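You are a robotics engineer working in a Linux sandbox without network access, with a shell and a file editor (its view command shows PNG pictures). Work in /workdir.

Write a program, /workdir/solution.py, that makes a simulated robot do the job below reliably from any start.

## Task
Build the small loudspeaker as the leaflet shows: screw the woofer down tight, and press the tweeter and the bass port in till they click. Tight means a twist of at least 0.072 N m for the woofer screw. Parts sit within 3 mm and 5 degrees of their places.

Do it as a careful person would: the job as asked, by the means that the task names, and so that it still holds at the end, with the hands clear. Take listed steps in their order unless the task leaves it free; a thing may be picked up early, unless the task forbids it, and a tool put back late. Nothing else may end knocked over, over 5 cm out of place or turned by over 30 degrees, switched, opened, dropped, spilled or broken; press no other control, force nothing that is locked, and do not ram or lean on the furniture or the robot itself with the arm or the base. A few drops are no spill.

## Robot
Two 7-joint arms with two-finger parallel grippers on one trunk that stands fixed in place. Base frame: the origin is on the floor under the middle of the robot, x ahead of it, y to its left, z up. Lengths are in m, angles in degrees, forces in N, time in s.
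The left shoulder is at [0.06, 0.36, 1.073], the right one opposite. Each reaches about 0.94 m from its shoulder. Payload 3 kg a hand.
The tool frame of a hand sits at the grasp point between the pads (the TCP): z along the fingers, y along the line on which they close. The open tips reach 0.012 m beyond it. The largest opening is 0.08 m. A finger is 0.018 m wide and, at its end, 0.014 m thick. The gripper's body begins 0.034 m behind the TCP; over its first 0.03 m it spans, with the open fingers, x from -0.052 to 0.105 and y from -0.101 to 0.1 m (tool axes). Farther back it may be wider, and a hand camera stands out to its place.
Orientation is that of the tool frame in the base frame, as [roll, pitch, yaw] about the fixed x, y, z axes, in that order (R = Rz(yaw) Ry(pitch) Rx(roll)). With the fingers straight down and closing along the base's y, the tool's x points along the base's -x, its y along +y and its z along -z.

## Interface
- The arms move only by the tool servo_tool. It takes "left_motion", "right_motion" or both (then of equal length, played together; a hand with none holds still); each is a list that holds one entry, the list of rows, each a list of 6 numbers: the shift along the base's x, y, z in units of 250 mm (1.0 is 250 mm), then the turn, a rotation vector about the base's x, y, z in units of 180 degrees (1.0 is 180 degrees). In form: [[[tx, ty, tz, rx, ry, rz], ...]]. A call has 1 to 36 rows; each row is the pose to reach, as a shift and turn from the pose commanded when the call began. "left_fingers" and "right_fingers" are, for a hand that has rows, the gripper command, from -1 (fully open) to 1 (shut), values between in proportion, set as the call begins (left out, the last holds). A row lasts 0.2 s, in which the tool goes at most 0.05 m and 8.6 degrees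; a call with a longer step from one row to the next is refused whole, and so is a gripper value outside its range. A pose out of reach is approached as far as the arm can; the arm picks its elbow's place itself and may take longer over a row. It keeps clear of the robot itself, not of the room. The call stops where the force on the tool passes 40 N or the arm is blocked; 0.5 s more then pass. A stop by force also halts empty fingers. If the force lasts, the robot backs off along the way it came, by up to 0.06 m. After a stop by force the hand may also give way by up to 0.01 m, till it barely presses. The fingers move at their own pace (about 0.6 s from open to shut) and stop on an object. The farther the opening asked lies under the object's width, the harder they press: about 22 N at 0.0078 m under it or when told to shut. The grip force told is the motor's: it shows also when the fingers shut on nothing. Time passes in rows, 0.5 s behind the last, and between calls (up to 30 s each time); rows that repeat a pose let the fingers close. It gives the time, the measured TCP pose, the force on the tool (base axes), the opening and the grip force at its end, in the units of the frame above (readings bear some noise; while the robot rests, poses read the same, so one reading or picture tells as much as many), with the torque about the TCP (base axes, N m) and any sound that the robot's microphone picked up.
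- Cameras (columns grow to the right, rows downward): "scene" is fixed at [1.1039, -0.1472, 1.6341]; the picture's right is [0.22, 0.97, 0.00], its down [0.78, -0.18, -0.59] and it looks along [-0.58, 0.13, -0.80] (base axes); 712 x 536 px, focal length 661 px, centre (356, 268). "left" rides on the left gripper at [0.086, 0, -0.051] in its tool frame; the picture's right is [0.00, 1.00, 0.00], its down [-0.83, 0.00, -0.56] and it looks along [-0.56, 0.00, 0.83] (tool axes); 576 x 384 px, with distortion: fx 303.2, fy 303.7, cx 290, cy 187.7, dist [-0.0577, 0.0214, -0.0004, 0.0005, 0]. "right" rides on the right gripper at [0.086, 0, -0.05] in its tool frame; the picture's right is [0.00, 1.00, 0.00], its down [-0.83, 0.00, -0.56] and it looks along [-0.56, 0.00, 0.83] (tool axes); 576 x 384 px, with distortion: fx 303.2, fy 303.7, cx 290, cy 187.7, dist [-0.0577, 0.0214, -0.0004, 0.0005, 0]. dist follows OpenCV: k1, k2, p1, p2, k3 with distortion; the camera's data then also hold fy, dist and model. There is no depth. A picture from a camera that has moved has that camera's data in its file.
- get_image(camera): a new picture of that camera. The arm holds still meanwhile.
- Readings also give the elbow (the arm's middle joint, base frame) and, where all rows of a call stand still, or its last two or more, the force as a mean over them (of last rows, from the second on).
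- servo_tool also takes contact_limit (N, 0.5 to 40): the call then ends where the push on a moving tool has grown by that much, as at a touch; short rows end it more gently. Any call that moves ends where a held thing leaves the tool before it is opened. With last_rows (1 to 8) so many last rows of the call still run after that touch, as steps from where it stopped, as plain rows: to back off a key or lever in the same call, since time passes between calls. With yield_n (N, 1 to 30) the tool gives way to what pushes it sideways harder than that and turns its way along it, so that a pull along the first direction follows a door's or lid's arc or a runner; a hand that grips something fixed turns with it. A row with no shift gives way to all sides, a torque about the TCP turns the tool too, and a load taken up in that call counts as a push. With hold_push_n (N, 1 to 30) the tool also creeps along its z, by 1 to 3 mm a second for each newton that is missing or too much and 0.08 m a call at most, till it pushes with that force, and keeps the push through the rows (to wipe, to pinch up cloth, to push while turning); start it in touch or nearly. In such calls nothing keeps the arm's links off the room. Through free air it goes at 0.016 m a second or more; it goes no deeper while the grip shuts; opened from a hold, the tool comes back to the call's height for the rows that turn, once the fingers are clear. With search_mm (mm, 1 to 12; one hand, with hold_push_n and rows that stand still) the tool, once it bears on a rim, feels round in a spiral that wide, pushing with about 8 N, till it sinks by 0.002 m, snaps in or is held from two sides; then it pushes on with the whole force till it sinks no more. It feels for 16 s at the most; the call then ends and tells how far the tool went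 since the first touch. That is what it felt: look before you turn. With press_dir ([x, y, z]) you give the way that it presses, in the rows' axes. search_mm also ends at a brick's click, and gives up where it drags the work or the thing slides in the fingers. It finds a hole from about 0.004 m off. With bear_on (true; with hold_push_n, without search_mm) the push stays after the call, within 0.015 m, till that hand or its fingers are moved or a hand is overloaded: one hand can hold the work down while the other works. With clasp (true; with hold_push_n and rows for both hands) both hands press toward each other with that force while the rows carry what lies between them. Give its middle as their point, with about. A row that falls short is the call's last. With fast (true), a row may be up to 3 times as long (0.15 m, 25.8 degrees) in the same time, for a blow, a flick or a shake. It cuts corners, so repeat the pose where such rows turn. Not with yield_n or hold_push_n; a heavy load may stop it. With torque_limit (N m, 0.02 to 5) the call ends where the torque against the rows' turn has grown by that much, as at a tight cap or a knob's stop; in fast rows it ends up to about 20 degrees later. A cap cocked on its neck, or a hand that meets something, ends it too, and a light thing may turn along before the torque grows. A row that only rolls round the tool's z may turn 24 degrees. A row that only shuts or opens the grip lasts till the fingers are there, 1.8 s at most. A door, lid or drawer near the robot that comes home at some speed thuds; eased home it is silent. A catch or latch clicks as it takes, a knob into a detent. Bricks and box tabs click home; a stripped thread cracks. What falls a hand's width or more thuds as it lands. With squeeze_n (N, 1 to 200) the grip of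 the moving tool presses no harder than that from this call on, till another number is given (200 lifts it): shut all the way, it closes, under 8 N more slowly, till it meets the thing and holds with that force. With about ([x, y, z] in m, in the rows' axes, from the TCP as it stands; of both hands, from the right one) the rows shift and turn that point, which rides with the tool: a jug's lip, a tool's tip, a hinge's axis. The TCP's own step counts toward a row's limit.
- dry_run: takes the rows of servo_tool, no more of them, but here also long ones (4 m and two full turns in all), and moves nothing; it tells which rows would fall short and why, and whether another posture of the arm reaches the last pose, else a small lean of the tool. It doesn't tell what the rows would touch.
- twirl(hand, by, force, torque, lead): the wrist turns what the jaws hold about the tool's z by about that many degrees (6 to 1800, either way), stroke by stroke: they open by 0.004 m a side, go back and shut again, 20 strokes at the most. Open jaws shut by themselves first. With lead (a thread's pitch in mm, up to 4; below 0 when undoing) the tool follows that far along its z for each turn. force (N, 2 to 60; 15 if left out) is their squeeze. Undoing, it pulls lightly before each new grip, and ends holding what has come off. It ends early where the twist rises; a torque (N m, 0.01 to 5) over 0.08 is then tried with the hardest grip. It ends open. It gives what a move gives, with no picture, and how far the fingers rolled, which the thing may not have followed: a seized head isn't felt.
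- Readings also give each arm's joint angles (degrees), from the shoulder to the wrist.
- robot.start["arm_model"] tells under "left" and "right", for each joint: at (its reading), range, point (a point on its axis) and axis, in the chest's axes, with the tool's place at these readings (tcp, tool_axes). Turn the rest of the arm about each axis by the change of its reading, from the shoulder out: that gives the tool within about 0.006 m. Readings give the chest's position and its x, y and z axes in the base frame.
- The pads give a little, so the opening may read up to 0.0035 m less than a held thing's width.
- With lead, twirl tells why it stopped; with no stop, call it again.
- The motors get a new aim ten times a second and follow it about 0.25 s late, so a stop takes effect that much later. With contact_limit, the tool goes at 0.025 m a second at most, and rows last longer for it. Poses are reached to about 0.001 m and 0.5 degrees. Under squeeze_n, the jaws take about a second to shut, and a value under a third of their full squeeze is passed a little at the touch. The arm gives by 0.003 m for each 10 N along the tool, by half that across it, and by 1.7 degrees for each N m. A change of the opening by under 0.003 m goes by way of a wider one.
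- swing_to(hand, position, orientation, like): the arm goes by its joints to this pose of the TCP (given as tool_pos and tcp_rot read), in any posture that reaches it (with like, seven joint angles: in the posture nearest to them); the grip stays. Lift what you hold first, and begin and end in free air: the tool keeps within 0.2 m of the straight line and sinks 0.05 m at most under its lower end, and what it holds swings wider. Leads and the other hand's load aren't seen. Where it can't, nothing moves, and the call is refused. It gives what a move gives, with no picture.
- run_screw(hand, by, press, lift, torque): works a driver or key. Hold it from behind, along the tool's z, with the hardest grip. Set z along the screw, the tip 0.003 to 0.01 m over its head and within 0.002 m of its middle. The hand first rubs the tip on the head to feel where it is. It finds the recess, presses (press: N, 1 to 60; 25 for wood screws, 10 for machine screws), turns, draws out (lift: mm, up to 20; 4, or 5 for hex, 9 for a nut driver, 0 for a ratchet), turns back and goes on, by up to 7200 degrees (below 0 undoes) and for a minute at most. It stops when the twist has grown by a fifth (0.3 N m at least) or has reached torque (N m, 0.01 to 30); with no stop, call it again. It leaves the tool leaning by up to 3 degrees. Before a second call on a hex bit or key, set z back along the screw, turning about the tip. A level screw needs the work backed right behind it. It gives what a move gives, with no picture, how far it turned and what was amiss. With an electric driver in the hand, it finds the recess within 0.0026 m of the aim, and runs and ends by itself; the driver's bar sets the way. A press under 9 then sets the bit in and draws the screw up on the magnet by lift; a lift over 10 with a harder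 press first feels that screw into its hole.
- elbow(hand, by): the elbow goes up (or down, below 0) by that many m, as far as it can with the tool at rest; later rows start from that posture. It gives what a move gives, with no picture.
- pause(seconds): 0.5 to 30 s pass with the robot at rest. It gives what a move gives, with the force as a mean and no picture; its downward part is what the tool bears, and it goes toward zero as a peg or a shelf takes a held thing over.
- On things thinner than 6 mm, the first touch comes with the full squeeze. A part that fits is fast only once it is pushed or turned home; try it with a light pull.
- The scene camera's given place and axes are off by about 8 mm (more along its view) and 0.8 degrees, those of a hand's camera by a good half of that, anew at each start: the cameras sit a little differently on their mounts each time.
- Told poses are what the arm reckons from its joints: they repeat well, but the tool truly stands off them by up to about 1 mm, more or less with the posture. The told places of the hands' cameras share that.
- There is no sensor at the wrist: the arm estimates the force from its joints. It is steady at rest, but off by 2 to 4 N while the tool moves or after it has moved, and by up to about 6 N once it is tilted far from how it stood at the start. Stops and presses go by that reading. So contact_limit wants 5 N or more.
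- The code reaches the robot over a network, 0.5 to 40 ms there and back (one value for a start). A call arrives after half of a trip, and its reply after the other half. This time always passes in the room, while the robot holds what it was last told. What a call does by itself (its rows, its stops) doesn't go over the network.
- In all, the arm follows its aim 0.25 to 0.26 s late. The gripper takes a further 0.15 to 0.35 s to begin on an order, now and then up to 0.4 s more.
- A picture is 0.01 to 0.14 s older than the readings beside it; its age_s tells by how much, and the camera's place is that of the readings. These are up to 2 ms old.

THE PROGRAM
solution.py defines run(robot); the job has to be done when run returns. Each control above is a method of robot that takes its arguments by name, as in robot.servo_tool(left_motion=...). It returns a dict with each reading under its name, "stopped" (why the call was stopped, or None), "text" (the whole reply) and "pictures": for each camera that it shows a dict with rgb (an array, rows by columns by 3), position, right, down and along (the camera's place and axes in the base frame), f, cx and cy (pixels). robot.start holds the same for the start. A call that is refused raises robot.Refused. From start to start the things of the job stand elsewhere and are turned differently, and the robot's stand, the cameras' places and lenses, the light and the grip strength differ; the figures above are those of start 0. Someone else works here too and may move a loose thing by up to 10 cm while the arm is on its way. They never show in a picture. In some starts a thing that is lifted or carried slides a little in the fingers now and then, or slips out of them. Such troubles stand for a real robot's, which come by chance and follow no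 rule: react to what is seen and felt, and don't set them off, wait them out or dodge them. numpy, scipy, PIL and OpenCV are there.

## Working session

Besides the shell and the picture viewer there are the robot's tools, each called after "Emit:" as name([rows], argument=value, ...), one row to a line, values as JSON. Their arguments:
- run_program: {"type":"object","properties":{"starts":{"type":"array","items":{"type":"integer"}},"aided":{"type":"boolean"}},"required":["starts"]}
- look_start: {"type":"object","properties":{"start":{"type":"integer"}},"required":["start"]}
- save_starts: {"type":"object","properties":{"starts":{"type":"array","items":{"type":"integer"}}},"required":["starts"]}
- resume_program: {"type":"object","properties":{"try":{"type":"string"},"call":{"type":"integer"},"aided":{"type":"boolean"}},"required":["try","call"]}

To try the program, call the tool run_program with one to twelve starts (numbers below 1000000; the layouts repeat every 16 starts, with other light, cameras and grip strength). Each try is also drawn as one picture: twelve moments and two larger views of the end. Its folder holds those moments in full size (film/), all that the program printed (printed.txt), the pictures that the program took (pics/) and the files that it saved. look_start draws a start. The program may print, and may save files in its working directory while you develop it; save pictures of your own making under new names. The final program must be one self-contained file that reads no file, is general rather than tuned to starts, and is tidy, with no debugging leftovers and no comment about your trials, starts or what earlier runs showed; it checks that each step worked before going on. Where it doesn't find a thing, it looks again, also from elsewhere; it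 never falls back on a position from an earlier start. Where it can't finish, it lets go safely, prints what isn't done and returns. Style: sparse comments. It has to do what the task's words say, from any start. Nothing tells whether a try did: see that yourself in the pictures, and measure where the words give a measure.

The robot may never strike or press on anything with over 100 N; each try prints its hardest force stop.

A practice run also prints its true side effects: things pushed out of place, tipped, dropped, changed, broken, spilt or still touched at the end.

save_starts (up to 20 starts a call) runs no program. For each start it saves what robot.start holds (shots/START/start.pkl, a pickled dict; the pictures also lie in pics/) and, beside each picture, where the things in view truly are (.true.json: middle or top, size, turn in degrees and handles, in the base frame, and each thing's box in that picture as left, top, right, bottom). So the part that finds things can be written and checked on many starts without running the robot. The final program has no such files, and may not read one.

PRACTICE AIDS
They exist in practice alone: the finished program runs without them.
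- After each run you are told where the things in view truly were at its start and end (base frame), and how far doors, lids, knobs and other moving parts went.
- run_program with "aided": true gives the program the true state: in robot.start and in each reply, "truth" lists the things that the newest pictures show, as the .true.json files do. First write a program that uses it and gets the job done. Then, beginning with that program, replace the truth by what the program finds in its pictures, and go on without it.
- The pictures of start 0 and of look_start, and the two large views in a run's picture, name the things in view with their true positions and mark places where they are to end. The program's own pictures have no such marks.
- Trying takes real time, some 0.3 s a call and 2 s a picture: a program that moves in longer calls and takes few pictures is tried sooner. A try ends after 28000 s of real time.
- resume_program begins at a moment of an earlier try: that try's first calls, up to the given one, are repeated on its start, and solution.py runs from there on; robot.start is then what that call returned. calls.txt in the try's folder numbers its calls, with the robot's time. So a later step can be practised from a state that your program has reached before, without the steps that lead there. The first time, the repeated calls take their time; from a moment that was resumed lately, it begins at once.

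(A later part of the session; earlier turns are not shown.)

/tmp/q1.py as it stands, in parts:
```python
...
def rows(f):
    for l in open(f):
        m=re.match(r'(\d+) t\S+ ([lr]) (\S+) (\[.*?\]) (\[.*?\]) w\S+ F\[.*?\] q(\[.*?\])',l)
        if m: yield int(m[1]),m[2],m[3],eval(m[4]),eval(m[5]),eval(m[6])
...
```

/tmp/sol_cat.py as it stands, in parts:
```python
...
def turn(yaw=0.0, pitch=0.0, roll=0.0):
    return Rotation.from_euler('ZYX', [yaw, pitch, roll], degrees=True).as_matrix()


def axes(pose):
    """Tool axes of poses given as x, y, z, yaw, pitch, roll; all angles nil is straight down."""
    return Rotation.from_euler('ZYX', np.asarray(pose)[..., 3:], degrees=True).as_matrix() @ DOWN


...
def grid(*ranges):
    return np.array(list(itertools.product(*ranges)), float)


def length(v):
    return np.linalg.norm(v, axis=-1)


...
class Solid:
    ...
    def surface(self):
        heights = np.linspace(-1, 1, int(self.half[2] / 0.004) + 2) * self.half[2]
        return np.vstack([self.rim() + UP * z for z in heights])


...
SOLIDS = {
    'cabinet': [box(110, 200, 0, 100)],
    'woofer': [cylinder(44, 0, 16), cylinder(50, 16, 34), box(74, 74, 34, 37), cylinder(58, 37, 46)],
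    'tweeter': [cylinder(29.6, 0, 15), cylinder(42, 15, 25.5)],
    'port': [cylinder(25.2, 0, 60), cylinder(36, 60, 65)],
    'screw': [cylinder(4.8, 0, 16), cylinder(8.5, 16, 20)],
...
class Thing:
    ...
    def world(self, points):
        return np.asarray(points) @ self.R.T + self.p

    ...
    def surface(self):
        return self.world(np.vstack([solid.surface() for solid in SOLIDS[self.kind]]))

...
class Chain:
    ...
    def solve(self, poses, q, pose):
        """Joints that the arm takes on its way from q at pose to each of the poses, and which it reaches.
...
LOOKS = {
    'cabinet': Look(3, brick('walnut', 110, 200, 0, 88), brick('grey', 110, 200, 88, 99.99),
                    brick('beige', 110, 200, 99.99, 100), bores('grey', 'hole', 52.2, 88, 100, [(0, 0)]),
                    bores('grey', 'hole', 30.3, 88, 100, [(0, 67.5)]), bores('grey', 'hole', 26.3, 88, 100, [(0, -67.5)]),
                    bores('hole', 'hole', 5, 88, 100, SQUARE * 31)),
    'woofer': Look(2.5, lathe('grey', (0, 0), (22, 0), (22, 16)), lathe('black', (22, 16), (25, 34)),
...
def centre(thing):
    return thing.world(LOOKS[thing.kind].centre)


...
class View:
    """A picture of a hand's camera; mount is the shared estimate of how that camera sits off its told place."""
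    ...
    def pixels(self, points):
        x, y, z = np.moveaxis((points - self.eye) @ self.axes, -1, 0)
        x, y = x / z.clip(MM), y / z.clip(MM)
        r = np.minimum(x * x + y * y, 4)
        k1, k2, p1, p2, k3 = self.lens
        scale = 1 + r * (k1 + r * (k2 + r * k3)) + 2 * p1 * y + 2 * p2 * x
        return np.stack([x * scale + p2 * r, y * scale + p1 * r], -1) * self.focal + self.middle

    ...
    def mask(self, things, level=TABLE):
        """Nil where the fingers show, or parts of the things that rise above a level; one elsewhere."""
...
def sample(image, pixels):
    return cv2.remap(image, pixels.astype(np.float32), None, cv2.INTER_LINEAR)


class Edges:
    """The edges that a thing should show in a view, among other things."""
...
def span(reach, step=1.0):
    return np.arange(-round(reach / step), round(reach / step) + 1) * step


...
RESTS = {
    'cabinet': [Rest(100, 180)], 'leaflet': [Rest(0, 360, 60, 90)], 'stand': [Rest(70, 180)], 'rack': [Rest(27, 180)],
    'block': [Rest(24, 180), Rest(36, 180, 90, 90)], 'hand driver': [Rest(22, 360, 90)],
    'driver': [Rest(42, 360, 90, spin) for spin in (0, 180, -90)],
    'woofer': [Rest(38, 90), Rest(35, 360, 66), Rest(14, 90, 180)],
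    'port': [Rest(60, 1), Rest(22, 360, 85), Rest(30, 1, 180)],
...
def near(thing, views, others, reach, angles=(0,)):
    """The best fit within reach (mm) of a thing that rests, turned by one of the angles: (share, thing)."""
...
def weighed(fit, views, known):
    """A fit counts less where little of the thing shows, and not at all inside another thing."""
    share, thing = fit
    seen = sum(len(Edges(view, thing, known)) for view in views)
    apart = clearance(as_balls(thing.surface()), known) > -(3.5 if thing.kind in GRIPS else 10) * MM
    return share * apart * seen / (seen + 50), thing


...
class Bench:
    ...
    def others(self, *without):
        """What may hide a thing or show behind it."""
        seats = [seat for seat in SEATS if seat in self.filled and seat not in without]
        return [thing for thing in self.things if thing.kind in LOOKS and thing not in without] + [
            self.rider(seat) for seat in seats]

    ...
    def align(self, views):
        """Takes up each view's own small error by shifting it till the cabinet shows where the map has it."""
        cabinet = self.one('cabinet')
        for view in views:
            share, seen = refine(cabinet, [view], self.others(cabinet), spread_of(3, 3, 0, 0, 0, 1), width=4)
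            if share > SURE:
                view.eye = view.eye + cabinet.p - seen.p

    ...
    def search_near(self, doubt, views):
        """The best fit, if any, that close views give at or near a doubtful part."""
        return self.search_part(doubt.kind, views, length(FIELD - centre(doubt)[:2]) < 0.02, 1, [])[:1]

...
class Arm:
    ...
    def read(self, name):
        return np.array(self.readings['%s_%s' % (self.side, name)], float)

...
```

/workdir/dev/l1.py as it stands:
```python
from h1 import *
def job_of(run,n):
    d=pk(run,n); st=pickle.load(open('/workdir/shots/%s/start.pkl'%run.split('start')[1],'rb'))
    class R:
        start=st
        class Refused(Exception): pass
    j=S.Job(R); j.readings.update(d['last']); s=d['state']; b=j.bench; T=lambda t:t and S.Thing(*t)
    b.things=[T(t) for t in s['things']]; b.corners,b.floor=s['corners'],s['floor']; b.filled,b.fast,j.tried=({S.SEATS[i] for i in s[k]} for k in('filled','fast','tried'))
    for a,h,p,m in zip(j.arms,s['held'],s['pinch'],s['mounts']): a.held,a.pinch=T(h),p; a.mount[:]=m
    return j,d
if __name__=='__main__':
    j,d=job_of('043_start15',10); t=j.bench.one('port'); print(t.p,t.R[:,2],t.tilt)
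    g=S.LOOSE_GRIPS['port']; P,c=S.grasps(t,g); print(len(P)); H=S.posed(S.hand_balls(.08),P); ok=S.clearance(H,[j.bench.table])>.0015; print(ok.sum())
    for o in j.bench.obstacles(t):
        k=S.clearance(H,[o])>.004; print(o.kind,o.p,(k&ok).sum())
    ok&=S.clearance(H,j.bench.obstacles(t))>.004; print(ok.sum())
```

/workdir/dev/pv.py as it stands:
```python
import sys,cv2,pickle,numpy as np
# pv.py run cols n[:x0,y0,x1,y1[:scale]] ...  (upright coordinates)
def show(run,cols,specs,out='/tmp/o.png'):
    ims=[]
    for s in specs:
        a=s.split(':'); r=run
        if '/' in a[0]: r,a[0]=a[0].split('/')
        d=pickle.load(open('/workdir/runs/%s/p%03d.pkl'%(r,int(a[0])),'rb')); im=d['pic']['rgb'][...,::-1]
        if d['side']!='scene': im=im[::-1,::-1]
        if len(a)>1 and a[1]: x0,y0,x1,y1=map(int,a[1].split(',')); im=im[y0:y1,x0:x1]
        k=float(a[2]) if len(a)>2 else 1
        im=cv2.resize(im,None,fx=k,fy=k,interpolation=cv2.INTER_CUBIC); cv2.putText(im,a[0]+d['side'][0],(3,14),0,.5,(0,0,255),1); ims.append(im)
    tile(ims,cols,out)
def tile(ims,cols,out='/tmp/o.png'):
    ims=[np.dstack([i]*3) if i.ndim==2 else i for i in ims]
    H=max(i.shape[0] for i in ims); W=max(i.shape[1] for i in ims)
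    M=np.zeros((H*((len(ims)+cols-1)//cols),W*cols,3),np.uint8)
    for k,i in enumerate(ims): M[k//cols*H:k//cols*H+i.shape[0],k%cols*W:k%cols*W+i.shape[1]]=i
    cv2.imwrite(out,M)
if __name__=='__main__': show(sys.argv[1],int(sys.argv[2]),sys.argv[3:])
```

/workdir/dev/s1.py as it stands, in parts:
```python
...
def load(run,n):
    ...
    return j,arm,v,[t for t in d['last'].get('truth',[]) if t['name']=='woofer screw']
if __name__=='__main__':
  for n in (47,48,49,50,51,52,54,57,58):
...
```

```bash
cd /workdir && grep -n " pic " runs/055_start4/log.txt | awk -F'[: ]' '$2>=225 && $2<=600 {print $2,$4,$5,$6}' | grep -v "view_about" | cut -c1-70 | paste - - | column -t | head -40; sed -n 1,122p src/d1_looks.py
```

```text
# ---------------------------------------------------------------- what things look like

# Brightness and warmth (red less blue); metal may show as anything.
PAINTS = {'grey': (0.55, 0.05), 'black': (0.1, 0.0), 'hole': (0.1, 0.0), 'beige': (1.0, 0.15), 'yellow': (0.55, 0.75),
          'wood': (0.66, 0.44), 'walnut': (0.32, 0.25), 'red': (0.3, 0.5), 'metal': (0.6, 0.0), 'finger': (0.0, 0.0)}
COLOURS = np.array(list(PAINTS.values()))
GREY, METAL, FINGER = (list(PAINTS).index(name) for name in ('grey', 'metal', 'finger'))


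def lathe(paint, *profile, at=(0, 0)):
    """The bands of a turned shape, from (radius, height) pairs in mm."""
    return [(paint, (*at, r0, z0, r1, z1 + 0.01 * (z0 == z1))) for (r0, z0), (r1, z1) in zip(profile, profile[1:])]


def bores(wall, floor, across, low, high, places):
    """Holes through a brick; one without a floor is open below."""
    return [face for at in places for face in lathe(wall, (across / 2, high), (across / 2, low), at=at)
            + (lathe(floor, (across / 2, low), (0, low), at=at) if floor else [])]


def brick(paint, *size, at=(0, 0)):
    return [(paint, box(*size, at))]


class Look:
    """A thing's painted faces and the edges that they may show."""

    def __init__(self, spacing, *groups):
        faces = sorted(sum(groups, []), key=lambda face: isinstance(face[1], Solid))
        self.paints = np.array([list(PAINTS).index(paint) for paint, _ in faces])
        self.bands = np.array([shape for _, shape in faces if not isinstance(shape, Solid)]).reshape(-1, 6) * MM
        bricks = [shape for _, shape in faces if isinstance(shape, Solid)]
        self.middles = np.array([shape.middle for shape in bricks]).reshape(-1, 3)
        self.halves = np.array([shape.half for shape in bricks]).reshape(-1, 3)
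        self.holes = self.bands[(self.bands[:, 2] == self.bands[:, 4]) & (self.bands[:, 3] > self.bands[:, 5]), :3]
        self.spacing = spacing * MM
        edges = []
        for x, y, r, z in np.unique(np.vstack([self.bands[:, :4], self.bands[:, [0, 1, 4, 5]]]), axis=0):
            if r:
                angles = np.linspace(0, 2 * np.pi, max(12, int(2 * np.pi * r / self.spacing)), endpoint=False)
                c, s = np.cos(angles), np.sin(angles)
                edges.append(np.c_[x + r * c, y + r * s, z + 0 * c, -s, c, 0 * c])
        for middle, half in zip(self.middles, self.halves):
            edges += [self.line(middle + a * half, middle + b * half)
                      for a, b in itertools.combinations(CORNERS, 2) if a @ b == 1]
        edges = np.vstack(edges)
        self.edges = edges[np.sort(np.unique(edges[:, :3].round(4), axis=0, return_index=True)[1])]
        low, high = self.edges[:, :3].min(0), self.edges[:, :3].max(0)
        self.centre, self.radius = (low + high) / 2, length(high - low) / 2

    def line(self, a, b):
        count = int(length(b - a) / self.spacing) + 1
        points = a + np.outer(np.arange(count) + 0.5, b - a) / count
        return np.c_[points, np.tile((b - a) / length(b - a), (count, 1))]

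    def contours(self, eye):
        """Points and directions of the edges, with the limbs of the round faces as seen from eye."""
        edges = [self.edges]
        for x, y, r0, z0, r1, z1 in self.bands[np.abs(self.bands[:, 5] - self.bands[:, 3]) > 1.5 * MM]:
            share = (r0 + (r1 - r0) * (eye[2] - z0) / (z1 - z0)) / np.hypot(eye[0] - x, eye[1] - y)
            for side in (-1, 1) if abs(share) < 1 else ():
                angle = np.arctan2(eye[1] - y, eye[0] - x) + side * np.arccos(share)
                edges.append(self.line(*(np.array([x + r * np.cos(angle), y + r * np.sin(angle), z])
                                         for r, z in ((r0, z0), (r1, z1)))))
        return np.hsplit(np.vstack(edges), 2)

    def cast(self, eye, rays):
        """How far along each ray the first face lies, and which one it is."""
        x, y, r0, z0, r1, z1 = self.bands.T
        dx, dy, dz = rays.T[..., None]
        slope = (r1 - r0) / (z1 - z0)
        r = r0 + slope * (eye[2] - z0)
        a = dx ** 2 + dy ** 2 - (slope * dz) ** 2
        b = (eye[0] - x) * dx + (eye[1] - y) * dy - r * slope * dz
        with np.errstate(all='ignore'):
            root = np.sqrt(b * b - a * ((eye[0] - x) ** 2 + (eye[1] - y) ** 2 - r * r))
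            both = np.array([root - b, -root - b]) / a
            z = eye[2] + both * dz
            bands = np.where((both > 0) & ((z - z0) * (z - z1) <= 0), both, np.inf).min(0)
            middle, half = (self.middles - eye) / rays[:, None], np.abs(self.halves / rays[:, None])
            enter, leave = (middle - half).max(2), (middle + half).min(2)
        solid = (enter < leave) & (enter > 0)
        for x, y, r in self.holes:
            solid &= np.hypot(eye[0] + enter * dx - x, eye[1] + enter * dy - y) > r
        depths = np.c_[bands, np.where(solid, enter, np.inf)]
        return depths.min(1), depths.argmin(1)


SQUARE = grid((-1, 1), (-1, 1))
LOOKS = {
    'cabinet': Look(3, brick('walnut', 110, 200, 0, 88), brick('grey', 110, 200, 88, 99.99),
                    brick('beige', 110, 200, 99.99, 100), bores('grey', 'hole', 52.2, 88, 100, [(0, 0)]),
                    bores('grey', 'hole', 30.3, 88, 100, [(0, 67.5)]), bores('grey', 'hole', 26.3, 88, 100, [(0, -67.5)]),
                    bores('hole', 'hole', 5, 88, 100, SQUARE * 31)),
    'woofer': Look(2.5, lathe('grey', (0, 0), (22, 0), (22, 16)), lathe('black', (22, 16), (25, 34)),
                   brick('black', 74, 74, 34, 37), bores('black', None, 6, 34, 37, SQUARE * 31),
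                   lathe('black', (29, 37), (29, 45), (26.5, 46.5), (22.5, 44)), lathe('yellow', (22.5, 44), (8, 37.8)),
                   lathe('black', (8, 37.8), (6.5, 40.2), (3.5, 42), (0, 42.7))),
    'tweeter': Look(2, lathe('grey', (0, 0), (14.8, 0), (14.8, 15.2)),
                    lathe('black', (14.8, 15.2), (21, 15.2), (21, 25), (19.7, 25.7), (10, 19.4)),
                    lathe('grey', (10, 19.4), (7.8, 22.5), (4, 24.5), (0, 25.3))),
    'port': Look(2, lathe('black', (0, 0), (12.6, 0), (12.6, 60.2), (17.9, 60.2), (17.9, 65), (0, 65))),
    'screw': Look(0.8, lathe('metal', (0, 0), (2.4, 0), (2.4, 16), (4.25, 16), (4.25, 19.1), (3.6, 20), (2.6, 20), (0, 18))),
    'driver': Look(2.5, lathe('metal', (0, 0), (2.9, 5), (2.9, 92.5)), lathe('black', (2.9, 92.5), (14, 92.5), (14, 115.5)),
                   brick('yellow', 41.6, 31, 115.5, 217.5), brick('yellow', 31, 41.6, 115.5, 217.5),
                   *[lathe('yellow', (0, 116), (5.3, 116), (5.3, 217), (0, 217), at=at) for at in SQUARE * 15.5],
                   brick('black', 41.62, 26.4, 125.4, 190.3), brick('red', 7.5, 18, 99.3, 107.3, at=(0, -22))),
    'stand': Look(3, brick('wood', 105, 70, 0, 70), bores('hole', 'hole', 10, 60, 70, [(0, 0)])),
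    'block': Look(3, brick('wood', 144, 36, 0, 24), bores('hole', 'hole', 4.7, 14, 24, grid((-54, -18, 18, 54), (0,)))),
    'hand driver': Look(3, lathe('yellow', (0, 0), (9, 1), (14, 8), (16, 18)),
                        lathe('black', (16, 18), (16, 45), (11, 78)), lathe('yellow', (11, 78), (12, 98), (3, 103)),
                        lathe('metal', (2.5, 103), (2.5, 195), (0, 204))),
    'rack': Look(4, brick('wood', 116, 208, 0, 27)),
    'leaflet': Look(6, brick('beige', 426, 308, 0, 2, at=(0, 158))),
    'finger': Look(9, brick('finger', 20, 16, -10, 13, at=(0, 7.5)), brick('finger', 23, 26, -45, -6, at=(0, 18))),
}


def centre(thing):
    return thing.world(LOOKS[thing.kind].centre)bash: column: command not found
```

```bash
cd /workdir && cat > dev/sv.py <<'EOF'
# sv.py run pics... : crops round the true loose screws nearest the picture's middle, with truth
from s1 import *
from pv import tile
import cv2
def crops(run,ns,scale=3,half=32):
    ims=[]
    for n in ns:
        j,arm,v,T=load(run,n); d=pk(run,n)
        T=[t for t in T if (t.get('tilt',0)>20 or t['centre'][2]<.8)]
        if not T: continue
        t=min(T,key=lambda t:S.length(v.pixels(np.array(t['centre']))-[288,130])); u=v.pixels(np.array(t['centre']))
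        im=cv2.getRectSubPix(d['pic']['rgb'][...,::-1].copy(),(2*half,2*half),tuple(map(float,u)))[::-1,::-1]
        im=cv2.resize(im,None,fx=scale,fy=scale,interpolation=cv2.INTER_CUBIC); cv2.putText(im,'%d t%d %s'%(n,t.get('tilt',0),d['tag'][:5]),(2,12),0,.45,(0,0,255),1); ims.append(im)
    return ims
if __name__=='__main__': tile(crops(sys.argv[1],map(int,sys.argv[2:])),6)
EOF
grep -n " pic " runs/055_start4/log.txt | awk -F'[: ]' '$2>=225 && $2<=700 {print $4,$6}' | grep -v "view_about" | cut -c1-12 | tr '\n' ';'; cd dev; python sv.py 055_start4 92 104 105 106 107 108 130 131 155 176 177 178 179 180 211
```

```text
76 close_vie;77 close_vie;78 close_vie;79 close_vie;80 close_vie;81 close_vie;82 close_vie;83 close_vie;84 close_vie;85 close_vie;86 close_vie;87 grasp<tak;88 aim<gauge;89 aim<inser;90 still_upr;91 fit;92 grasp<tak;102 close_vi;103 close_vi;104 close_vi;105 close_vi;106 close_vi;107 close_vi;108 grasp<ta;118 close_vi;119 close_vi;120 close_vi;121 close_vi;122 close_vi;123 close_vi;124 close_vi;125 close_vi;126 close_vi;127 close_vi;128 close_vi;129 close_vi;130 grasp<ta;131 grasp<ta;141 close_vi;142 close_vi;143 close_vi;144 close_vi;145 close_vi;146 close_vi;147 close_vi;148 close_vi;149 close_vi;150 close_vi;151 close_vi;152 close_vi;153 close_vi;154 close_vi;155 grasp<ta;165 close_vi;166 close_vi;167 close_vi;168 close_vi;169 close_vi;170 close_vi;171 close_vi;172 close_vi;173 close_vi;174 close_vi;175 close_vi;176 close_vi;177 close_vi;178 close_vi;179 grasp<ta;180 put_down;181 grasp<ta;182 grasp<ta;183 comb<fit;184 comb<fit;185 aim<gaug;186 aim<inse;187 aim<inse;188 still_up;189 fit;199 close_vi;200 close_vi;201 close_vi;202 close_vi;203 close_vi;204 close_vi;205 close_vi;206 close_vi;207 close_vi;208 close_vi;209 close_vi;210 close_vi;211 grasp<ta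;
```

View /tmp/o.png

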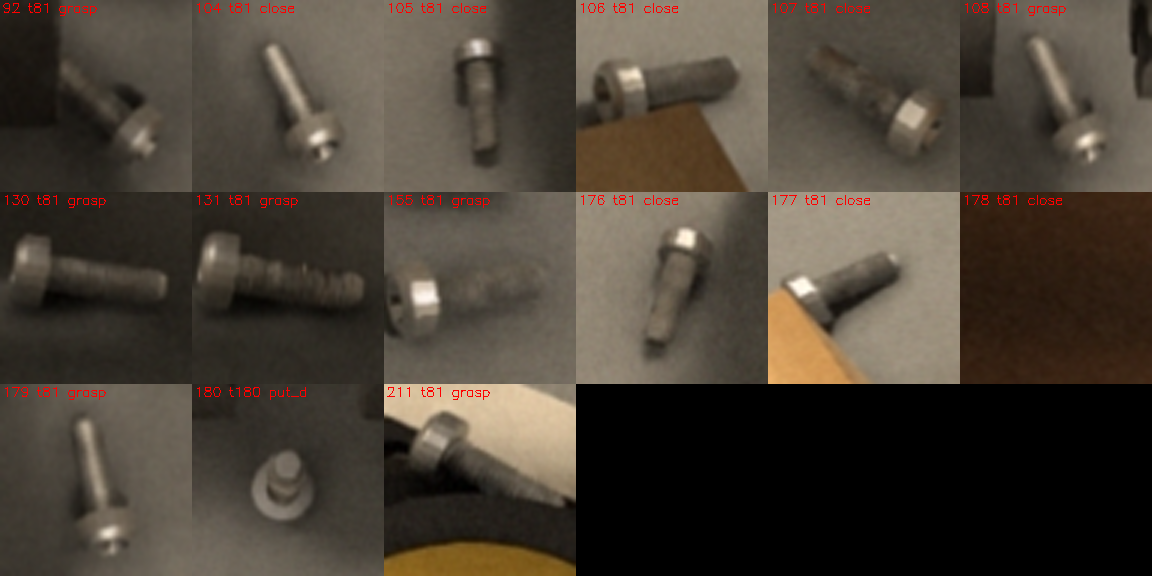

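```bash
cd /workdir/dev && cat > sp.py <<'EOF'
# pairs of close views that show a loose screw near their middle -> cached cases
from s1 import *
import pickle,glob,re
def pairs(prefs):
    for f in sorted(sum([glob.glob('/workdir/runs/%s*/log.txt'%a) for a in prefs],[])):
        run=f.split('/')[3]; L=open(f).read().split('\n'); ns=[]
        for l in L:
            m=re.match(r'\d+ pic (\d+) \w+ close_views',l)
            if m: ns.append(int(m.group(1)))
            elif l.startswith('   # search screw 2') and len(ns)>1: yield run,ns[-2:]; ns=[]
def prep(run,ns):
    V=[]; T=[]
    for n in ns:
        j,arm,v,t=load(run,n); V.append(v); T+=t
    j.bench.align(V)
    A=sum(np.eye(3)-np.outer(v.axes[:,2],v.axes[:,2]) for v in V); p=np.linalg.solve(A,sum((np.eye(3)-np.outer(v.axes[:,2],v.axes[:,2]))@v.eye for v in V))
    T=[t for t in T if S.length(np.array(t['centre'][:2])-p[:2])<.022 and abs(t['centre'][2]-p[2])<.03]
    return j,V,p,(T[0] if T else None)
if __name__=='__main__':
    for run,ns in pairs(['055']):
        j,V,p,t=prep(run,ns)
        if not t: continue
        level=S.TABLE+.1*(t['centre'][2]>.8); out=[]
        for rest in S.RESTS['screw']:
            m=S.Thing('screw',np.zeros(3),S.turn(0,rest.tilt)); m.p[2]=level-m.world(S.LOOKS['screw'].edges[:,:3])[:,2].min(); m.p[:2]+=np.array(t['centre'][:2])-S.centre(m)[:2]
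            sh,th=S.weighed(S.near(m,V,j.bench.others(),10,range(0,360,15) if rest.tilt==81 else (0,)),V,j.bench.others())
            out.append('%.2f(%.0f,%.0f)'%(sh,S.length(S.centre(th)[:2]-t['centre'][:2])*1000,th.tilt))
        r=j.bench.search_near(S.Thing('screw',p),V)
        print(run[4:],ns,'true',t.get('tilt',0),round(t['centre'][2]*1000),*out,'search',['%.2f(%.0f,%.0f)'%(sh,S.length(S.centre(th)[:2]-t['centre'][:2])*1000,th.tilt) for sh,th in r],flush=True)
EOF
time python sp.py
```

```text
start4 [18, 19] true 0 740 0.38(2,0) 0.21(10,81) 0.30(4,180) search ['0.38(2,0)']
start4 [20, 21] true 0 740 0.48(1,0) 0.22(3,81) 0.39(2,177) search ['0.48(1,0)']
start4 [35, 36] true 81 733 0.21(4,0) 0.27(4,81) 0.25(6,180) search ['0.22(9,0)']
start4 [54, 55] true 0 740 0.42(1,0) 0.23(4,81) 0.33(4,170) search ['0.42(1,0)']
start4 [56, 57] true 81 733 0.21(4,0) 0.28(0,81) 0.28(2,180) search ['0.28(1,81)']
start4 [58, 59] true 81 733 0.12(6,0) 0.31(2,81) 0.19(7,180) search ['0.31(2,81)']
start4 [75, 76] true 0 740 0.46(1,0) 0.22(9,81) 0.27(1,180) search ['0.46(1,0)']
start4 [77, 78] true 81 733 0.18(10,0) 0.34(0,79) 0.26(6,180) search ['0.34(0,79)']
start4 [79, 80] true 81 733 0.20(3,0) 0.28(4,81) 0.26(11,180) search ['0.28(4,81)']
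start4 [85, 86] true 81 733 0.22(7,0) 0.34(1,81) 0.31(6,174) search ['0.31(6,174)']
start4 [102, 103] true 81 733 0.18(8,0) 0.34(2,81) 0.37(10,178) search ['0.37(10,178)']
start4 [104, 105] true 81 733 0.18(2,0) 0.22(10,81) 0.26(2,180) search ['0.27(3,180)']
start4 [106, 107] true 81 733 0.12(8,0) 0.31(1,81) 0.20(8,180) search ['0.34(1,81)']
start4 [118, 119] true 81 733 0.19(10,0) 0.38(1,81) 0.21(7,180) search ['0.38(1,81)']
start4 [122, 123] true 81 733 0.23(3,0) 0.25(9,81) 0.30(2,173) search ['0.30(2,173)']
start4 [124, 125] true 81 733 0.16(8,0) 0.37(3,81) 0.34(10,177) search ['0.34(17,81)']
start4 [126, 127] true 81 733 0.13(8,0) 0.27(1,81) 0.21(7,180) search ['0.22(7,180)']
start4 [143, 144] true 81 733 0.11(11,0) 0.22(4,81) 0.16(7,180) search ['0.22(3,81)']
start4 [145, 146] true 81 733 0.18(4,0) 0.33(0,81) 0.23(2,180) search ['0.33(0,81)']
start4 [149, 150] true 81 733 0.19(13,0) 0.35(2,81) 0.30(9,170) search ['0.34(2,81)']
start4 [171, 172] true 81 733 0.15(10,0) 0.33(1,80) 0.15(7,180) search ['0.33(1,80)']
start4 [173, 174] true 81 733 0.15(6,0) 0.37(3,80) 0.22(8,180) search ['0.37(3,80)']
start4 [175, 176] true 81 733 0.20(5,0) 0.32(2,81) 0.24(2,180) search ['0.32(2,81)']
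start4 [199, 200] true 81 836 0.22(6,0) 0.52(1,79) 0.29(8,180) search ['0.52(1,79)']
start4 [207, 208] true 81 733 0.15(7,0) 0.39(1,81) 0.22(5,180) search ['0.43(1,79)']
start4 [209, 210] true 81 733 0.17(8,0) 0.32(1,81) 0.25(8,180) search ['0.38(2,74)']
start4 [221, 222] true 92 835 0.17(9,0) 0.38(3,84) 0.26(2,171) search ['0.22(11,81)']
start4 [227, 228] true 81 733 0.13(8,0) 0.31(2,81) 0.18(7,180) search ['0.31(2,81)']
start4 [229, 230] true 81 733 0.15(5,0) 0.35(1,81) 0.23(10,180) search ['0.35(1,81)']
start4 [231, 232] true 92 835 0.17(9,0) 0.37(4,79) 0.21(9,180) search ['0.44(1,89)']
start4 [233, 234] true 81 733 0.14(6,0) 0.31(2,81) 0.19(7,180) search ['0.31(2,81)']
start4 [263, 264] true 81 733 0.20(9,0) 0.35(2,81) 0.22(8,180) search ['0.35(2,81)']
start4 [277, 278] true 81 733 0.17(9,0) 0.37(1,81) 0.25(9,180) search ['0.37(1,81)']
start4 [304, 305] true 81 733 0.21(8,0) 0.28(6,81) 0.24(11,180) search ['0.31(2,81)']
start4 [323, 324] true 81 733 0.17(7,0) 0.37(1,81) 0.21(6,180) search ['0.36(1,81)']
start4 [325, 326] true 81 733 0.16(10,0) 0.38(4,89) 0.23(9,180) search ['0.38(4,89)']
start4 [359, 360] true 81 733 0.15(11,0) 0.31(1,81) 0.21(9,180) search ['0.31(1,81)']
start4 [361, 362] true 81 733 0.17(6,0) 0.24(1,81) 0.13(8,180) search ['0.26(0,81)']
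start9 [18, 19] true 0 740 0.36(1,0) 0.28(6,81) 0.27(3,180) search ['0.36(1,0)']
start9 [33, 34] true 0 740 0.47(1,0) 0.27(7,81) 0.38(1,167) search ['0.47(1,0)']
start9 [37, 38] true 81 733 0.20(8,0) 0.40(1,81) 0.29(7,180) search ['0.40(1,81)']
start9 [48, 49] true 81 733 0.24(9,0) 0.35(2,81) 0.23(7,180) search ['0.35(2,81)']
start9 [50, 51] true 0 740 0.38(1,0) 0.29(7,81) 0.26(3,180) search ['0.38(1,0)']
start9 [54, 55] true 81 733 0.21(7,0) 0.35(2,81) 0.23(7,180) search ['0.35(2,81)']
start9 [69, 70] true 0 740 0.49(1,0) 0.22(7,81) 0.44(4,170) search ['0.49(1,0)']
start9 [71, 72] true 81 733 0.21(5,0) 0.36(0,81) 0.27(6,180) search ['0.36(0,81)']
start9 [73, 74] true 81 733 0.18(3,0) 0.45(1,81) 0.25(8,180) search ['0.45(1,81)']
start9 [79, 80] true 81 733 0.23(10,0) 0.25(1,81) 0.21(11,180) search ['0.23(10,0)']
start9 [97, 98] true 0 740 0.50(1,0) 0.31(8,79) 0.34(3,180) search ['0.50(1,0)']
start9 [99, 100] true 81 733 0.22(6,0) 0.33(1,81) 0.32(6,180) search ['0.33(1,81)']
start9 [101, 102] true 81 733 0.18(11,0) 0.44(2,81) 0.24(8,180) search ['0.44(2,81)']
start9 [103, 104] true 81 733 0.27(10,0) 0.27(3,81) 0.25(10,180) search ['0.27(10,0)']
start9 [123, 124] true 0 740 0.48(1,0) 0.25(8,81) 0.42(3,171) search ['0.48(1,0)']
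start9 [125, 126] true 81 733 0.21(9,0) 0.37(1,81) 0.22(8,180) search ['0.37(1,81)']
start9 [127, 128] true 81 733 0.20(8,0) 0.34(1,81) 0.23(7,180) search ['0.35(1,81)']
start9 [129, 130] true 81 733 0.21(10,0) 0.26(1,81) 0.23(9,180) search ['0.21(10,0)']
start9 [160, 161] true 81 733 0.15(3,0) 0.29(2,81) 0.18(5,180) search ['0.29(2,81)']
start9 [185, 186] true 81 733 0.26(9,0) 0.31(1,79) 0.25(10,180) search ['0.26(9,0)']
start9 [189, 190] true 0 740 0.41(0,0) 0.32(8,81) 0.26(2,180) search ['0.31(8,81)']
start9 [200, 201] true 81 733 0.25(9,0) 0.29(4,81) 0.26(10,180) search ['0.25(9,0)']
start9 [202, 203] true 0 832 0.23(5,0) 0.19(7,79) 0.20(1,180) search ['0.23(5,0)']
start9 [220, 221] true 0 740 0.53(0,0) 0.28(6,81) 0.38(1,180) search ['0.53(0,0)']
start9 [222, 223] true 81 733 0.25(10,0) 0.29(1,81) 0.23(10,180) search ['0.25(10,0)']
start9 [247, 248] true 81 733 0.20(8,0) 0.30(2,81) 0.24(9,180) search ['0.26(4,81)']
start9 [281, 282] true 81 733 0.19(5,0) 0.31(1,81) 0.27(2,175) search ['0.31(1,81)']
start9 [283, 284] true 81 733 0.12(7,0) 0.32(1,81) 0.20(6,180) search ['0.32(1,81)']
real	1m16.478s
user	1m22.331s
sys	0m1.807s
```

```bash
cd /workdir/dev && cat > sd.py <<'EOF'
from sp import *
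out=[]
for run,ns in pairs(['047','048','049','05']):
    try: j,V,p,t=prep(run,ns)
    except Exception as e: print(run,ns,repr(e)); continue
    pics=[]
    for v,n in zip(V,ns):
        pic=dict(pk(run,n)['pic']); u=np.clip(v.pixels(p).round().astype(int)-90,0,v.size-180)
        pic['rgb']=pic['rgb'][u[1]:u[1]+180,u[0]:u[0]+180].copy(); pic['cx']-=u[0]; pic['cy']-=u[1]
        pics.append((pic,v.mount.copy(),v.eye.copy(),[(f.kind,f.p,f.R) for f in v.fingers]))
    out.append(dict(run=run,ns=ns,pics=pics,p=p,t=t,others=[(f.kind,f.p,f.R) for f in j.bench.others()]))
pickle.dump(out,open('/tmp/sd.pkl','wb'))
import collections; print(collections.Counter((c['t'] and (round(c['t'].get('tilt',0)/30),c['t']['centre'][2]>.8)) for c in out))
EOF
time python sd.py 2>&1 | tail -5
```

```text
Counter({None: 53, (3, False): 53, (0, False): 38, (3, True): 5, (6, False): 1, (0, True): 1})
real	0m8.877s
user	0m8.234s
sys	0m0.523s
```

```bash
cd /workdir/dev && cat > se.py <<'EOF'
from l1 import *
from pv import tile
import cv2
C=pickle.load(open('/tmp/sd.pkl','rb'))
for c in C:
    c['V']=[]
    for pic,m,eye,f in c['pics']:
        v=S.View(pic,m,[S.Thing(*x) for x in f]); v.eye=eye; v.raw=pic['rgb']; c['V'].append(v)
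    c['O']=[S.Thing(*x) for x in c['others']]
if __name__=='__main__':
    ims=[]
    L=[c for c in C if c['t'] and c['t'].get('tilt',0)>60]
    for c in L[::5][:9]:
        v=c['V'][0]; u=v.pixels(np.array(c['t']['centre'])); g=v.grey
        med=cv2.medianBlur(np.uint8(g),31).astype(np.float32); lv=med+10
        d=np.abs(g-med)/lv; s=np.hypot(v.slopes[...,0],v.slopes[...,2])/lv
        row=[np.uint8(np.clip(cv2.getRectSubPix(np.float32(x),(64,64),tuple(map(float,u))),0,255)) for x in (g*1.5,d*800,s*2500)]
        ims.append(cv2.resize(np.hstack(row),None,fx=2,fy=2,interpolation=cv2.INTER_NEAREST))
    tile(ims,3)
EOF
python se.py
```

```text
(no output)
```

View /tmp/o.png

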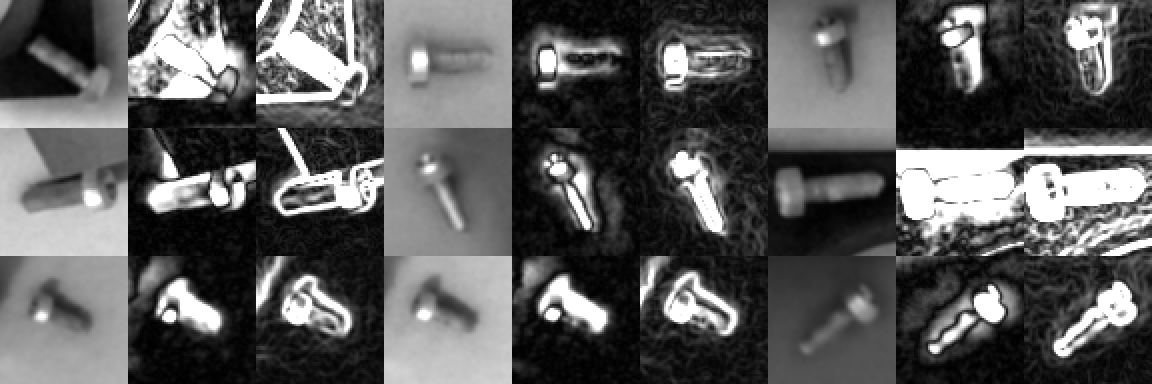

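```bash
cd /workdir/dev && cat > se2.py <<'EOF'
from se import *
MM=.001
def cover(v,thing):
    canvas=np.zeros(v.grey.shape,np.uint8)
    for solid in S.SOLIDS[thing.kind]: cv2.fillConvexPoly(canvas,cv2.convexHull(np.int32(v.pixels(thing.world(solid.surface())).round())),1)
    return np.argwhere(canvas)[:,::-1]
def llr(v,others,t,base,mode):
    g=np.log(v.grey+10)
    if mode==0: s=np.hypot(v.slopes[...,0],v.slopes[...,2])/v.level
    elif mode==1:
        b=g-cv2.GaussianBlur(g,(0,0),2.5); s=np.sqrt(cv2.GaussianBlur(b*b,(0,0),1))
    elif mode==2: s=v.tones[...,2]*5
    a=s*s/(s*s+t*t)-base
    known=np.zeros(g.shape,np.uint8)
    for o in others:
        e=S.Edges(v,o,[x for x in others if x is not o])
        for u in e.at: cv2.circle(known,tuple(np.int32(u)),7,1,-1)
    return np.float32(a*(1-known)*v.mask(others,LEVEL)),s
def hyps(p,level):
    for rest in S.RESTS['screw']:
        for yaw in range(0,360,10) if rest.tilt==81 else (0,):
            m=S.Thing('screw',np.zeros(3),S.turn(yaw,rest.tilt)); m.p[2]=level-m.world(S.LOOKS['screw'].edges[:,:3])[:,2].min(); m.p[:2]+=p[:2]-S.centre(m)[:2]; yield m
SH=S.grid(S.span(18,1.5),S.span(18,1.5),(0,))*MM
def find(c,t,base,mode):
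    global LEVEL
    LEVEL=S.TABLE+.1*(c['p'][2]>.8); maps=[llr(v,c['O'],t,base,mode)[0] for v in c['V']]; out=[]
    for m in hyps(c['p'],LEVEL):
        tot=0
        for v,a in zip(c['V'],maps):
            px=cover(v,m)[::3]; cen=S.centre(m)
            if len(px): tot=tot+S.sample(a,px[None]+(v.pixels(cen+SH)-v.pixels(cen))[:,None]).sum(1)*3*(S.length(cen-v.eye)/v.focal[0]/MM)**2
        out.append((np.max(tot)/100,S.replace(m,p=m.p+SH[np.argmax(tot)])))
    return out
if __name__=='__main__':
  for mode,t,base in ((0,.02,.4),(0,.03,.3),(1,.015,.4),(1,.025,.3),(1,.025,.45),(1,.04,.3),(2,.015,.35)):
    ok=[];neg=[];bad=[];errs=[]
    for i,c in enumerate(C):
        s,m=max(find(c,t,base,mode),key=lambda x:x[0])
        if not c['t']: neg.append(s); continue
        e=S.length(S.centre(m)[:2]-c['t']['centre'][:2])*1000
        if e<4.5 and abs(m.tilt-c['t'].get('tilt',0))<20: ok.append(s); errs.append(e)
        else: bad.append(i)
    print(mode,t,base,'ok',len(ok),'bad',bad,'pos',np.percentile(ok,[0,5,20,50]).round(2).tolist(),'neg',np.percentile(neg,[50,80,95,100]).round(2).tolist(),'err %.1f'%np.mean(errs),flush=True)
EOF
time python se2.py
```

```text
0 0.02 0.4 ok 64 bad [0, 1, 2, 3, 4, 6, 7, 8, 9, 11, 16, 18, 22, 29, 30, 32, 33, 37, 39, 40, 46, 57, 65, 82, 99, 100, 104, 108, 115, 121, 123, 134, 136, 140] pos [0.71, 0.87, 1.03, 1.24] neg [0.75, 0.97, 1.19, 1.37] err 1.6
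0 0.03 0.3 ok 73 bad [1, 2, 3, 4, 6, 7, 9, 11, 16, 18, 22, 32, 33, 39, 46, 65, 99, 100, 104, 108, 115, 121, 134, 136, 140] pos [0.74, 0.88, 1.03, 1.27] neg [0.68, 0.93, 1.23, 1.47] err 1.6
1 0.015 0.4 ok 58 bad [0, 1, 2, 3, 4, 5, 6, 7, 8, 9, 11, 16, 17, 18, 19, 21, 22, 29, 30, 32, 33, 36, 37, 39, 40, 46, 52, 65, 70, 82, 85, 99, 100, 104, 108, 115, 121, 134, 136, 140] pos [0.8, 1.14, 1.3, 1.46] neg [0.92, 1.15, 1.38, 1.5] err 1.6
1 0.025 0.3 ok 65 bad [0, 1, 2, 3, 4, 6, 7, 8, 9, 11, 16, 18, 19, 22, 29, 30, 32, 33, 39, 40, 52, 65, 70, 82, 99, 100, 104, 108, 115, 121, 134, 136, 140] pos [0.85, 1.22, 1.33, 1.53] neg [0.8, 1.03, 1.42, 1.65] err 1.6
1 0.025 0.45 ok 71 bad [0, 1, 2, 3, 4, 6, 7, 9, 11, 16, 18, 19, 22, 32, 33, 65, 70, 82, 99, 100, 104, 108, 115, 121, 134, 136, 140] pos [0.63, 0.88, 0.97, 1.12] neg [0.47, 0.68, 1.03, 1.25] err 1.5
1 0.04 0.3 ok 74 bad [1, 2, 4, 6, 7, 9, 11, 16, 18, 19, 22, 32, 33, 65, 70, 99, 100, 104, 108, 115, 121, 134, 136, 140] pos [0.71, 0.97, 1.09, 1.22] neg [0.41, 0.63, 1.12, 1.45] err 1.7
2 0.015 0.35 ok 50 bad [0, 1, 2, 3, 4, 5, 6, 7, 8, 9, 11, 16, 17, 18, 19, 20, 21, 22, 29, 30, 32, 33, 34, 35, 36, 37, 38, 39, 40, 46, 52, 57, 65, 70, 75, 78, 82, 85, 95, 99, 100, 104, 108, 115, 121, 134, 136, 140] pos [0.98, 1.6, 1.7, 1.73] neg [1.61, 1.71, 1.75, 1.82] err 1.9
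real	4m15.769s
user	4m19.594s
sys	0m22.840s
```

```bash
cd /workdir/dev && cat > se3.py <<'EOF'
from se2 import *
import se2
R=[]
for i,c in enumerate(C):
    out=find(c,.04,.35,1); V,O=c['V'],c['O']
    lying=sorted(out[1:-1],key=lambda x:-x[0]); cand=[out[0],out[-1],lying[0]]+[x for x in lying if x[1].R[:,2]@lying[0][1].R[:,2]<0][:1]
    maps=[llr(v,O,.04,.35,1)[0] for v in V]; rows=[]
    for s,m in cand:
        sh,f=S.near(m,V,O,2,(-8,0,8) if m.tilt>20 and m.tilt<100 else (0,))
        n=sum(len(S.Edges(v,f,O)) for v in V)
        s2=sum(a[tuple(cover(v,f)[:,::-1].T)].sum()*(S.length(S.centre(f)-v.eye)/v.focal[0]/MM)**2 for v,a in zip(V,maps))/100
        e=S.length(S.centre(f)[:2]-c['t']['centre'][:2])*1000 if c['t'] else -1
        rows.append((s,s2,sh,n,e,f.tilt))
    R.append(rows)
    if i in [1,2,4,6,7,9,11,16,18,19,22,32,33,65,70,99,100,104,108,115,121,134,136,140]: print(i,c['run'],c['t'].get('tilt',0),round(c['t']['centre'][2]*1000),' | '.join('%.2f %.2f %.2f n%d e%.0f'%r[:5] for r in rows))
pickle.dump(R,open('/tmp/se3.pkl','wb'))
EOF
time python se3.py
```

```text
1 047_start14 0 740 1.00 1.00 0.46 n277 e2 | 1.02 1.01 0.27 n249 e2 | 1.18 1.02 0.36 n290 e9 | 1.05 0.89 0.26 n288 e8
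2 047_start14 0 740 0.83 0.84 0.44 n260 e1 | 0.78 0.76 0.27 n244 e3 | 0.89 0.76 0.31 n288 e10 | 0.79 0.70 0.22 n282 e4
4 051_start1 0 740 0.97 1.00 0.51 n248 e1 | 0.90 0.92 0.47 n222 e2 | 1.01 0.91 0.32 n288 e8 | 0.86 0.74 0.20 n288 e7
6 051_start14 0 740 0.91 0.90 0.47 n260 e1 | 0.82 0.81 0.37 n244 e2 | 1.00 0.84 0.28 n282 e9 | 0.90 0.67 0.22 n282 e8
7 051_start14 0 740 0.97 0.95 0.41 n277 e2 | 1.04 1.05 0.33 n248 e2 | 1.20 1.11 0.34 n295 e9 | 1.07 0.89 0.25 n282 e8
9 051_start9 0 740 0.84 0.82 0.46 n258 e2 | 0.90 0.75 0.35 n219 e4 | 1.26 1.21 0.34 n289 e6 | 1.24 1.06 0.27 n286 e7
11 052_start14 81 836 0.65 0.46 0.21 n249 e3 | 0.70 0.63 0.26 n187 e7 | 0.92 0.64 0.31 n200 e13 | 0.90 0.55 0.37 n159 e10
16 054_start1 0 740 1.03 1.02 0.50 n281 e0 | 0.89 0.86 0.29 n244 e1 | 1.02 0.93 0.23 n285 e9 | 0.97 0.88 0.27 n284 e1
18 054_start1 0 740 0.83 0.83 0.55 n253 e0 | 0.85 0.82 0.44 n249 e1 | 0.99 0.95 0.26 n282 e7 | 0.83 0.61 0.16 n283 e7
19 054_start2 0 740 0.92 0.89 0.49 n231 e1 | 0.81 0.88 0.49 n214 e2 | 0.99 0.96 0.22 n298 e6 | 0.95 0.84 0.21 n285 e6
22 054_start3 180 740 0.50 0.47 0.23 n270 e3 | 0.73 0.82 0.51 n243 e2 | 0.97 0.91 0.31 n291 e8 | 0.82 0.61 0.18 n280 e8
32 054_start5 0 740 0.86 0.90 0.40 n274 e1 | 0.84 0.84 0.34 n246 e1 | 1.18 1.16 0.29 n293 e7 | 1.16 1.17 0.32 n279 e6
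33 054_start5 0 740 0.91 0.87 0.42 n271 e1 | 0.89 0.81 0.34 n245 e1 | 1.20 1.15 0.33 n280 e7 | 1.20 1.14 0.28 n291 e7
65 055_start4 81 733 0.00 -0.02 0.12 n201 e26 | -0.01 -0.01 0.15 n98 e29 | 0.02 -0.00 0.30 n232 e4 | 0.01 -0.01 0.26 n198 e1
70 055_start4 81 733 0.52 0.44 0.22 n288 e13 | 0.79 0.84 0.37 n244 e11 | 1.26 1.20 0.38 n294 e2 | 1.08 0.88 0.23 n283 e6
99 055_start9 0 740 0.79 0.77 0.43 n259 e1 | 0.86 0.72 0.32 n239 e3 | 1.27 1.18 0.33 n289 e6 | 1.23 1.11 0.27 n294 e7
100 055_start9 0 740 1.00 0.98 0.56 n255 e1 | 1.05 0.99 0.47 n228 e1 | 1.35 1.12 0.28 n281 e7 | 1.24 1.10 0.28 n292 e5
104 055_start9 0 740 0.82 0.84 0.46 n259 e1 | 0.83 0.77 0.33 n231 e3 | 1.27 1.17 0.34 n289 e7 | 1.18 1.09 0.29 n292 e7
108 055_start9 0 740 1.13 1.11 0.58 n266 e1 | 1.01 0.92 0.53 n251 e4 | 1.12 1.06 0.28 n281 e5 | 1.09 0.93 0.28 n283 e7
115 055_start9 0 740 1.11 1.07 0.60 n265 e1 | 1.01 0.98 0.40 n250 e3 | 1.16 1.07 0.25 n281 e8 | 1.12 1.08 0.27 n268 e6
121 055_start9 0 740 1.10 1.04 0.57 n266 e1 | 0.97 0.91 0.50 n249 e3 | 1.11 1.09 0.24 n275 e4 | 1.08 1.00 0.27 n277 e8
134 055_start9 0 740 0.39 0.24 0.19 n234 e7 | 0.46 0.18 0.22 n194 e7 | 0.64 0.38 0.31 n275 e14 | 0.59 0.34 0.22 n231 e8
136 055_start9 0 832 0.34 0.28 0.20 n246 e18 | 0.41 0.28 0.33 n174 e18 | 0.60 0.36 0.25 n241 e16 | 0.55 0.50 0.23 n256 e13
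140 055_start9 0 740 1.05 1.02 0.64 n252 e0 | 0.90 0.86 0.46 n227 e1 | 1.18 1.04 0.28 n284 e5 | 1.16 1.02 0.27 n281 e4
real	1m7.937s
user	1m7.078s
sys	0m4.209s
```

```bash
cd /workdir/dev && cat > se4.py <<'EOF'
import pickle,numpy as np
C=pickle.load(open('/tmp/sd.pkl','rb')); R=pickle.load(open('/tmp/se3.pkl','rb'))
for k in (0,1):
  for lam in (0,.1,.2,.3,.45):
    ok=[];neg=[];bad=[];mar=[]
    for i,(c,rows) in enumerate(zip(C,R)):
        sc=[r[2]*r[3]/(r[3]+50)+lam*r[k] for r in rows]; r=rows[np.argmax(sc)]
        if not c['t']: neg.append(max(sc)); continue
        if r[4]<4.5 and abs(r[5]-c['t'].get('tilt',0))<20: ok.append(max(sc)); mar.append(np.diff(np.sort(sc))[-1])
        else: bad.append(i)
    print(k,lam,'ok',len(ok),'bad',bad,'pos',np.percentile(ok,[0,5,20,50]).round(2).tolist(),'neg',np.percentile(neg,[50,80,90,95,100]).round(2).tolist(),'margin',np.percentile(mar,[5,20,50]).round(2).tolist())
EOF
python se4.py
```

```text
0 0 ok 92 bad [11, 47, 58, 82, 134, 136] pos [0.24, 0.27, 0.31, 0.37] neg [0.21, 0.25, 0.29, 0.32, 0.36] margin [0.02, 0.05, 0.1]
0 0.1 ok 94 bad [11, 82, 134, 136] pos [0.25, 0.38, 0.42, 0.47] neg [0.23, 0.28, 0.32, 0.34, 0.49] margin [0.03, 0.06, 0.11]
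0 0.2 ok 94 bad [11, 99, 134, 136] pos [0.25, 0.47, 0.51, 0.58] neg [0.28, 0.33, 0.36, 0.37, 0.62] margin [0.02, 0.07, 0.14]
0 0.3 ok 89 bad [7, 9, 11, 32, 33, 99, 104, 134, 136] pos [0.25, 0.56, 0.62, 0.7] neg [0.29, 0.38, 0.41, 0.44, 0.75] margin [0.04, 0.1, 0.15]
0 0.45 ok 89 bad [7, 9, 11, 32, 33, 99, 104, 134, 136] pos [0.25, 0.68, 0.77, 0.86] neg [0.34, 0.46, 0.5, 0.58, 0.95] margin [0.05, 0.11, 0.17]
1 0 ok 92 bad [11, 47, 58, 82, 134, 136] pos [0.24, 0.27, 0.31, 0.37] neg [0.21, 0.25, 0.29, 0.32, 0.36] margin [0.02, 0.05, 0.1]
1 0.1 ok 95 bad [11, 134, 136] pos [0.24, 0.37, 0.42, 0.47] neg [0.23, 0.27, 0.31, 0.34, 0.47] margin [0.03, 0.06, 0.12]
1 0.2 ok 94 bad [11, 99, 134, 136] pos [0.24, 0.46, 0.52, 0.58] neg [0.25, 0.31, 0.34, 0.35, 0.58] margin [0.03, 0.08, 0.15]
1 0.3 ok 90 bad [9, 11, 32, 33, 99, 104, 134, 136] pos [0.24, 0.56, 0.62, 0.69] neg [0.27, 0.34, 0.38, 0.41, 0.69] margin [0.05, 0.1, 0.18]
1 0.45 ok 89 bad [7, 9, 11, 32, 33, 99, 104, 134, 136] pos [0.24, 0.7, 0.76, 0.86] neg [0.32, 0.39, 0.45, 0.53, 0.86] margin [0.07, 0.13, 0.21]
```

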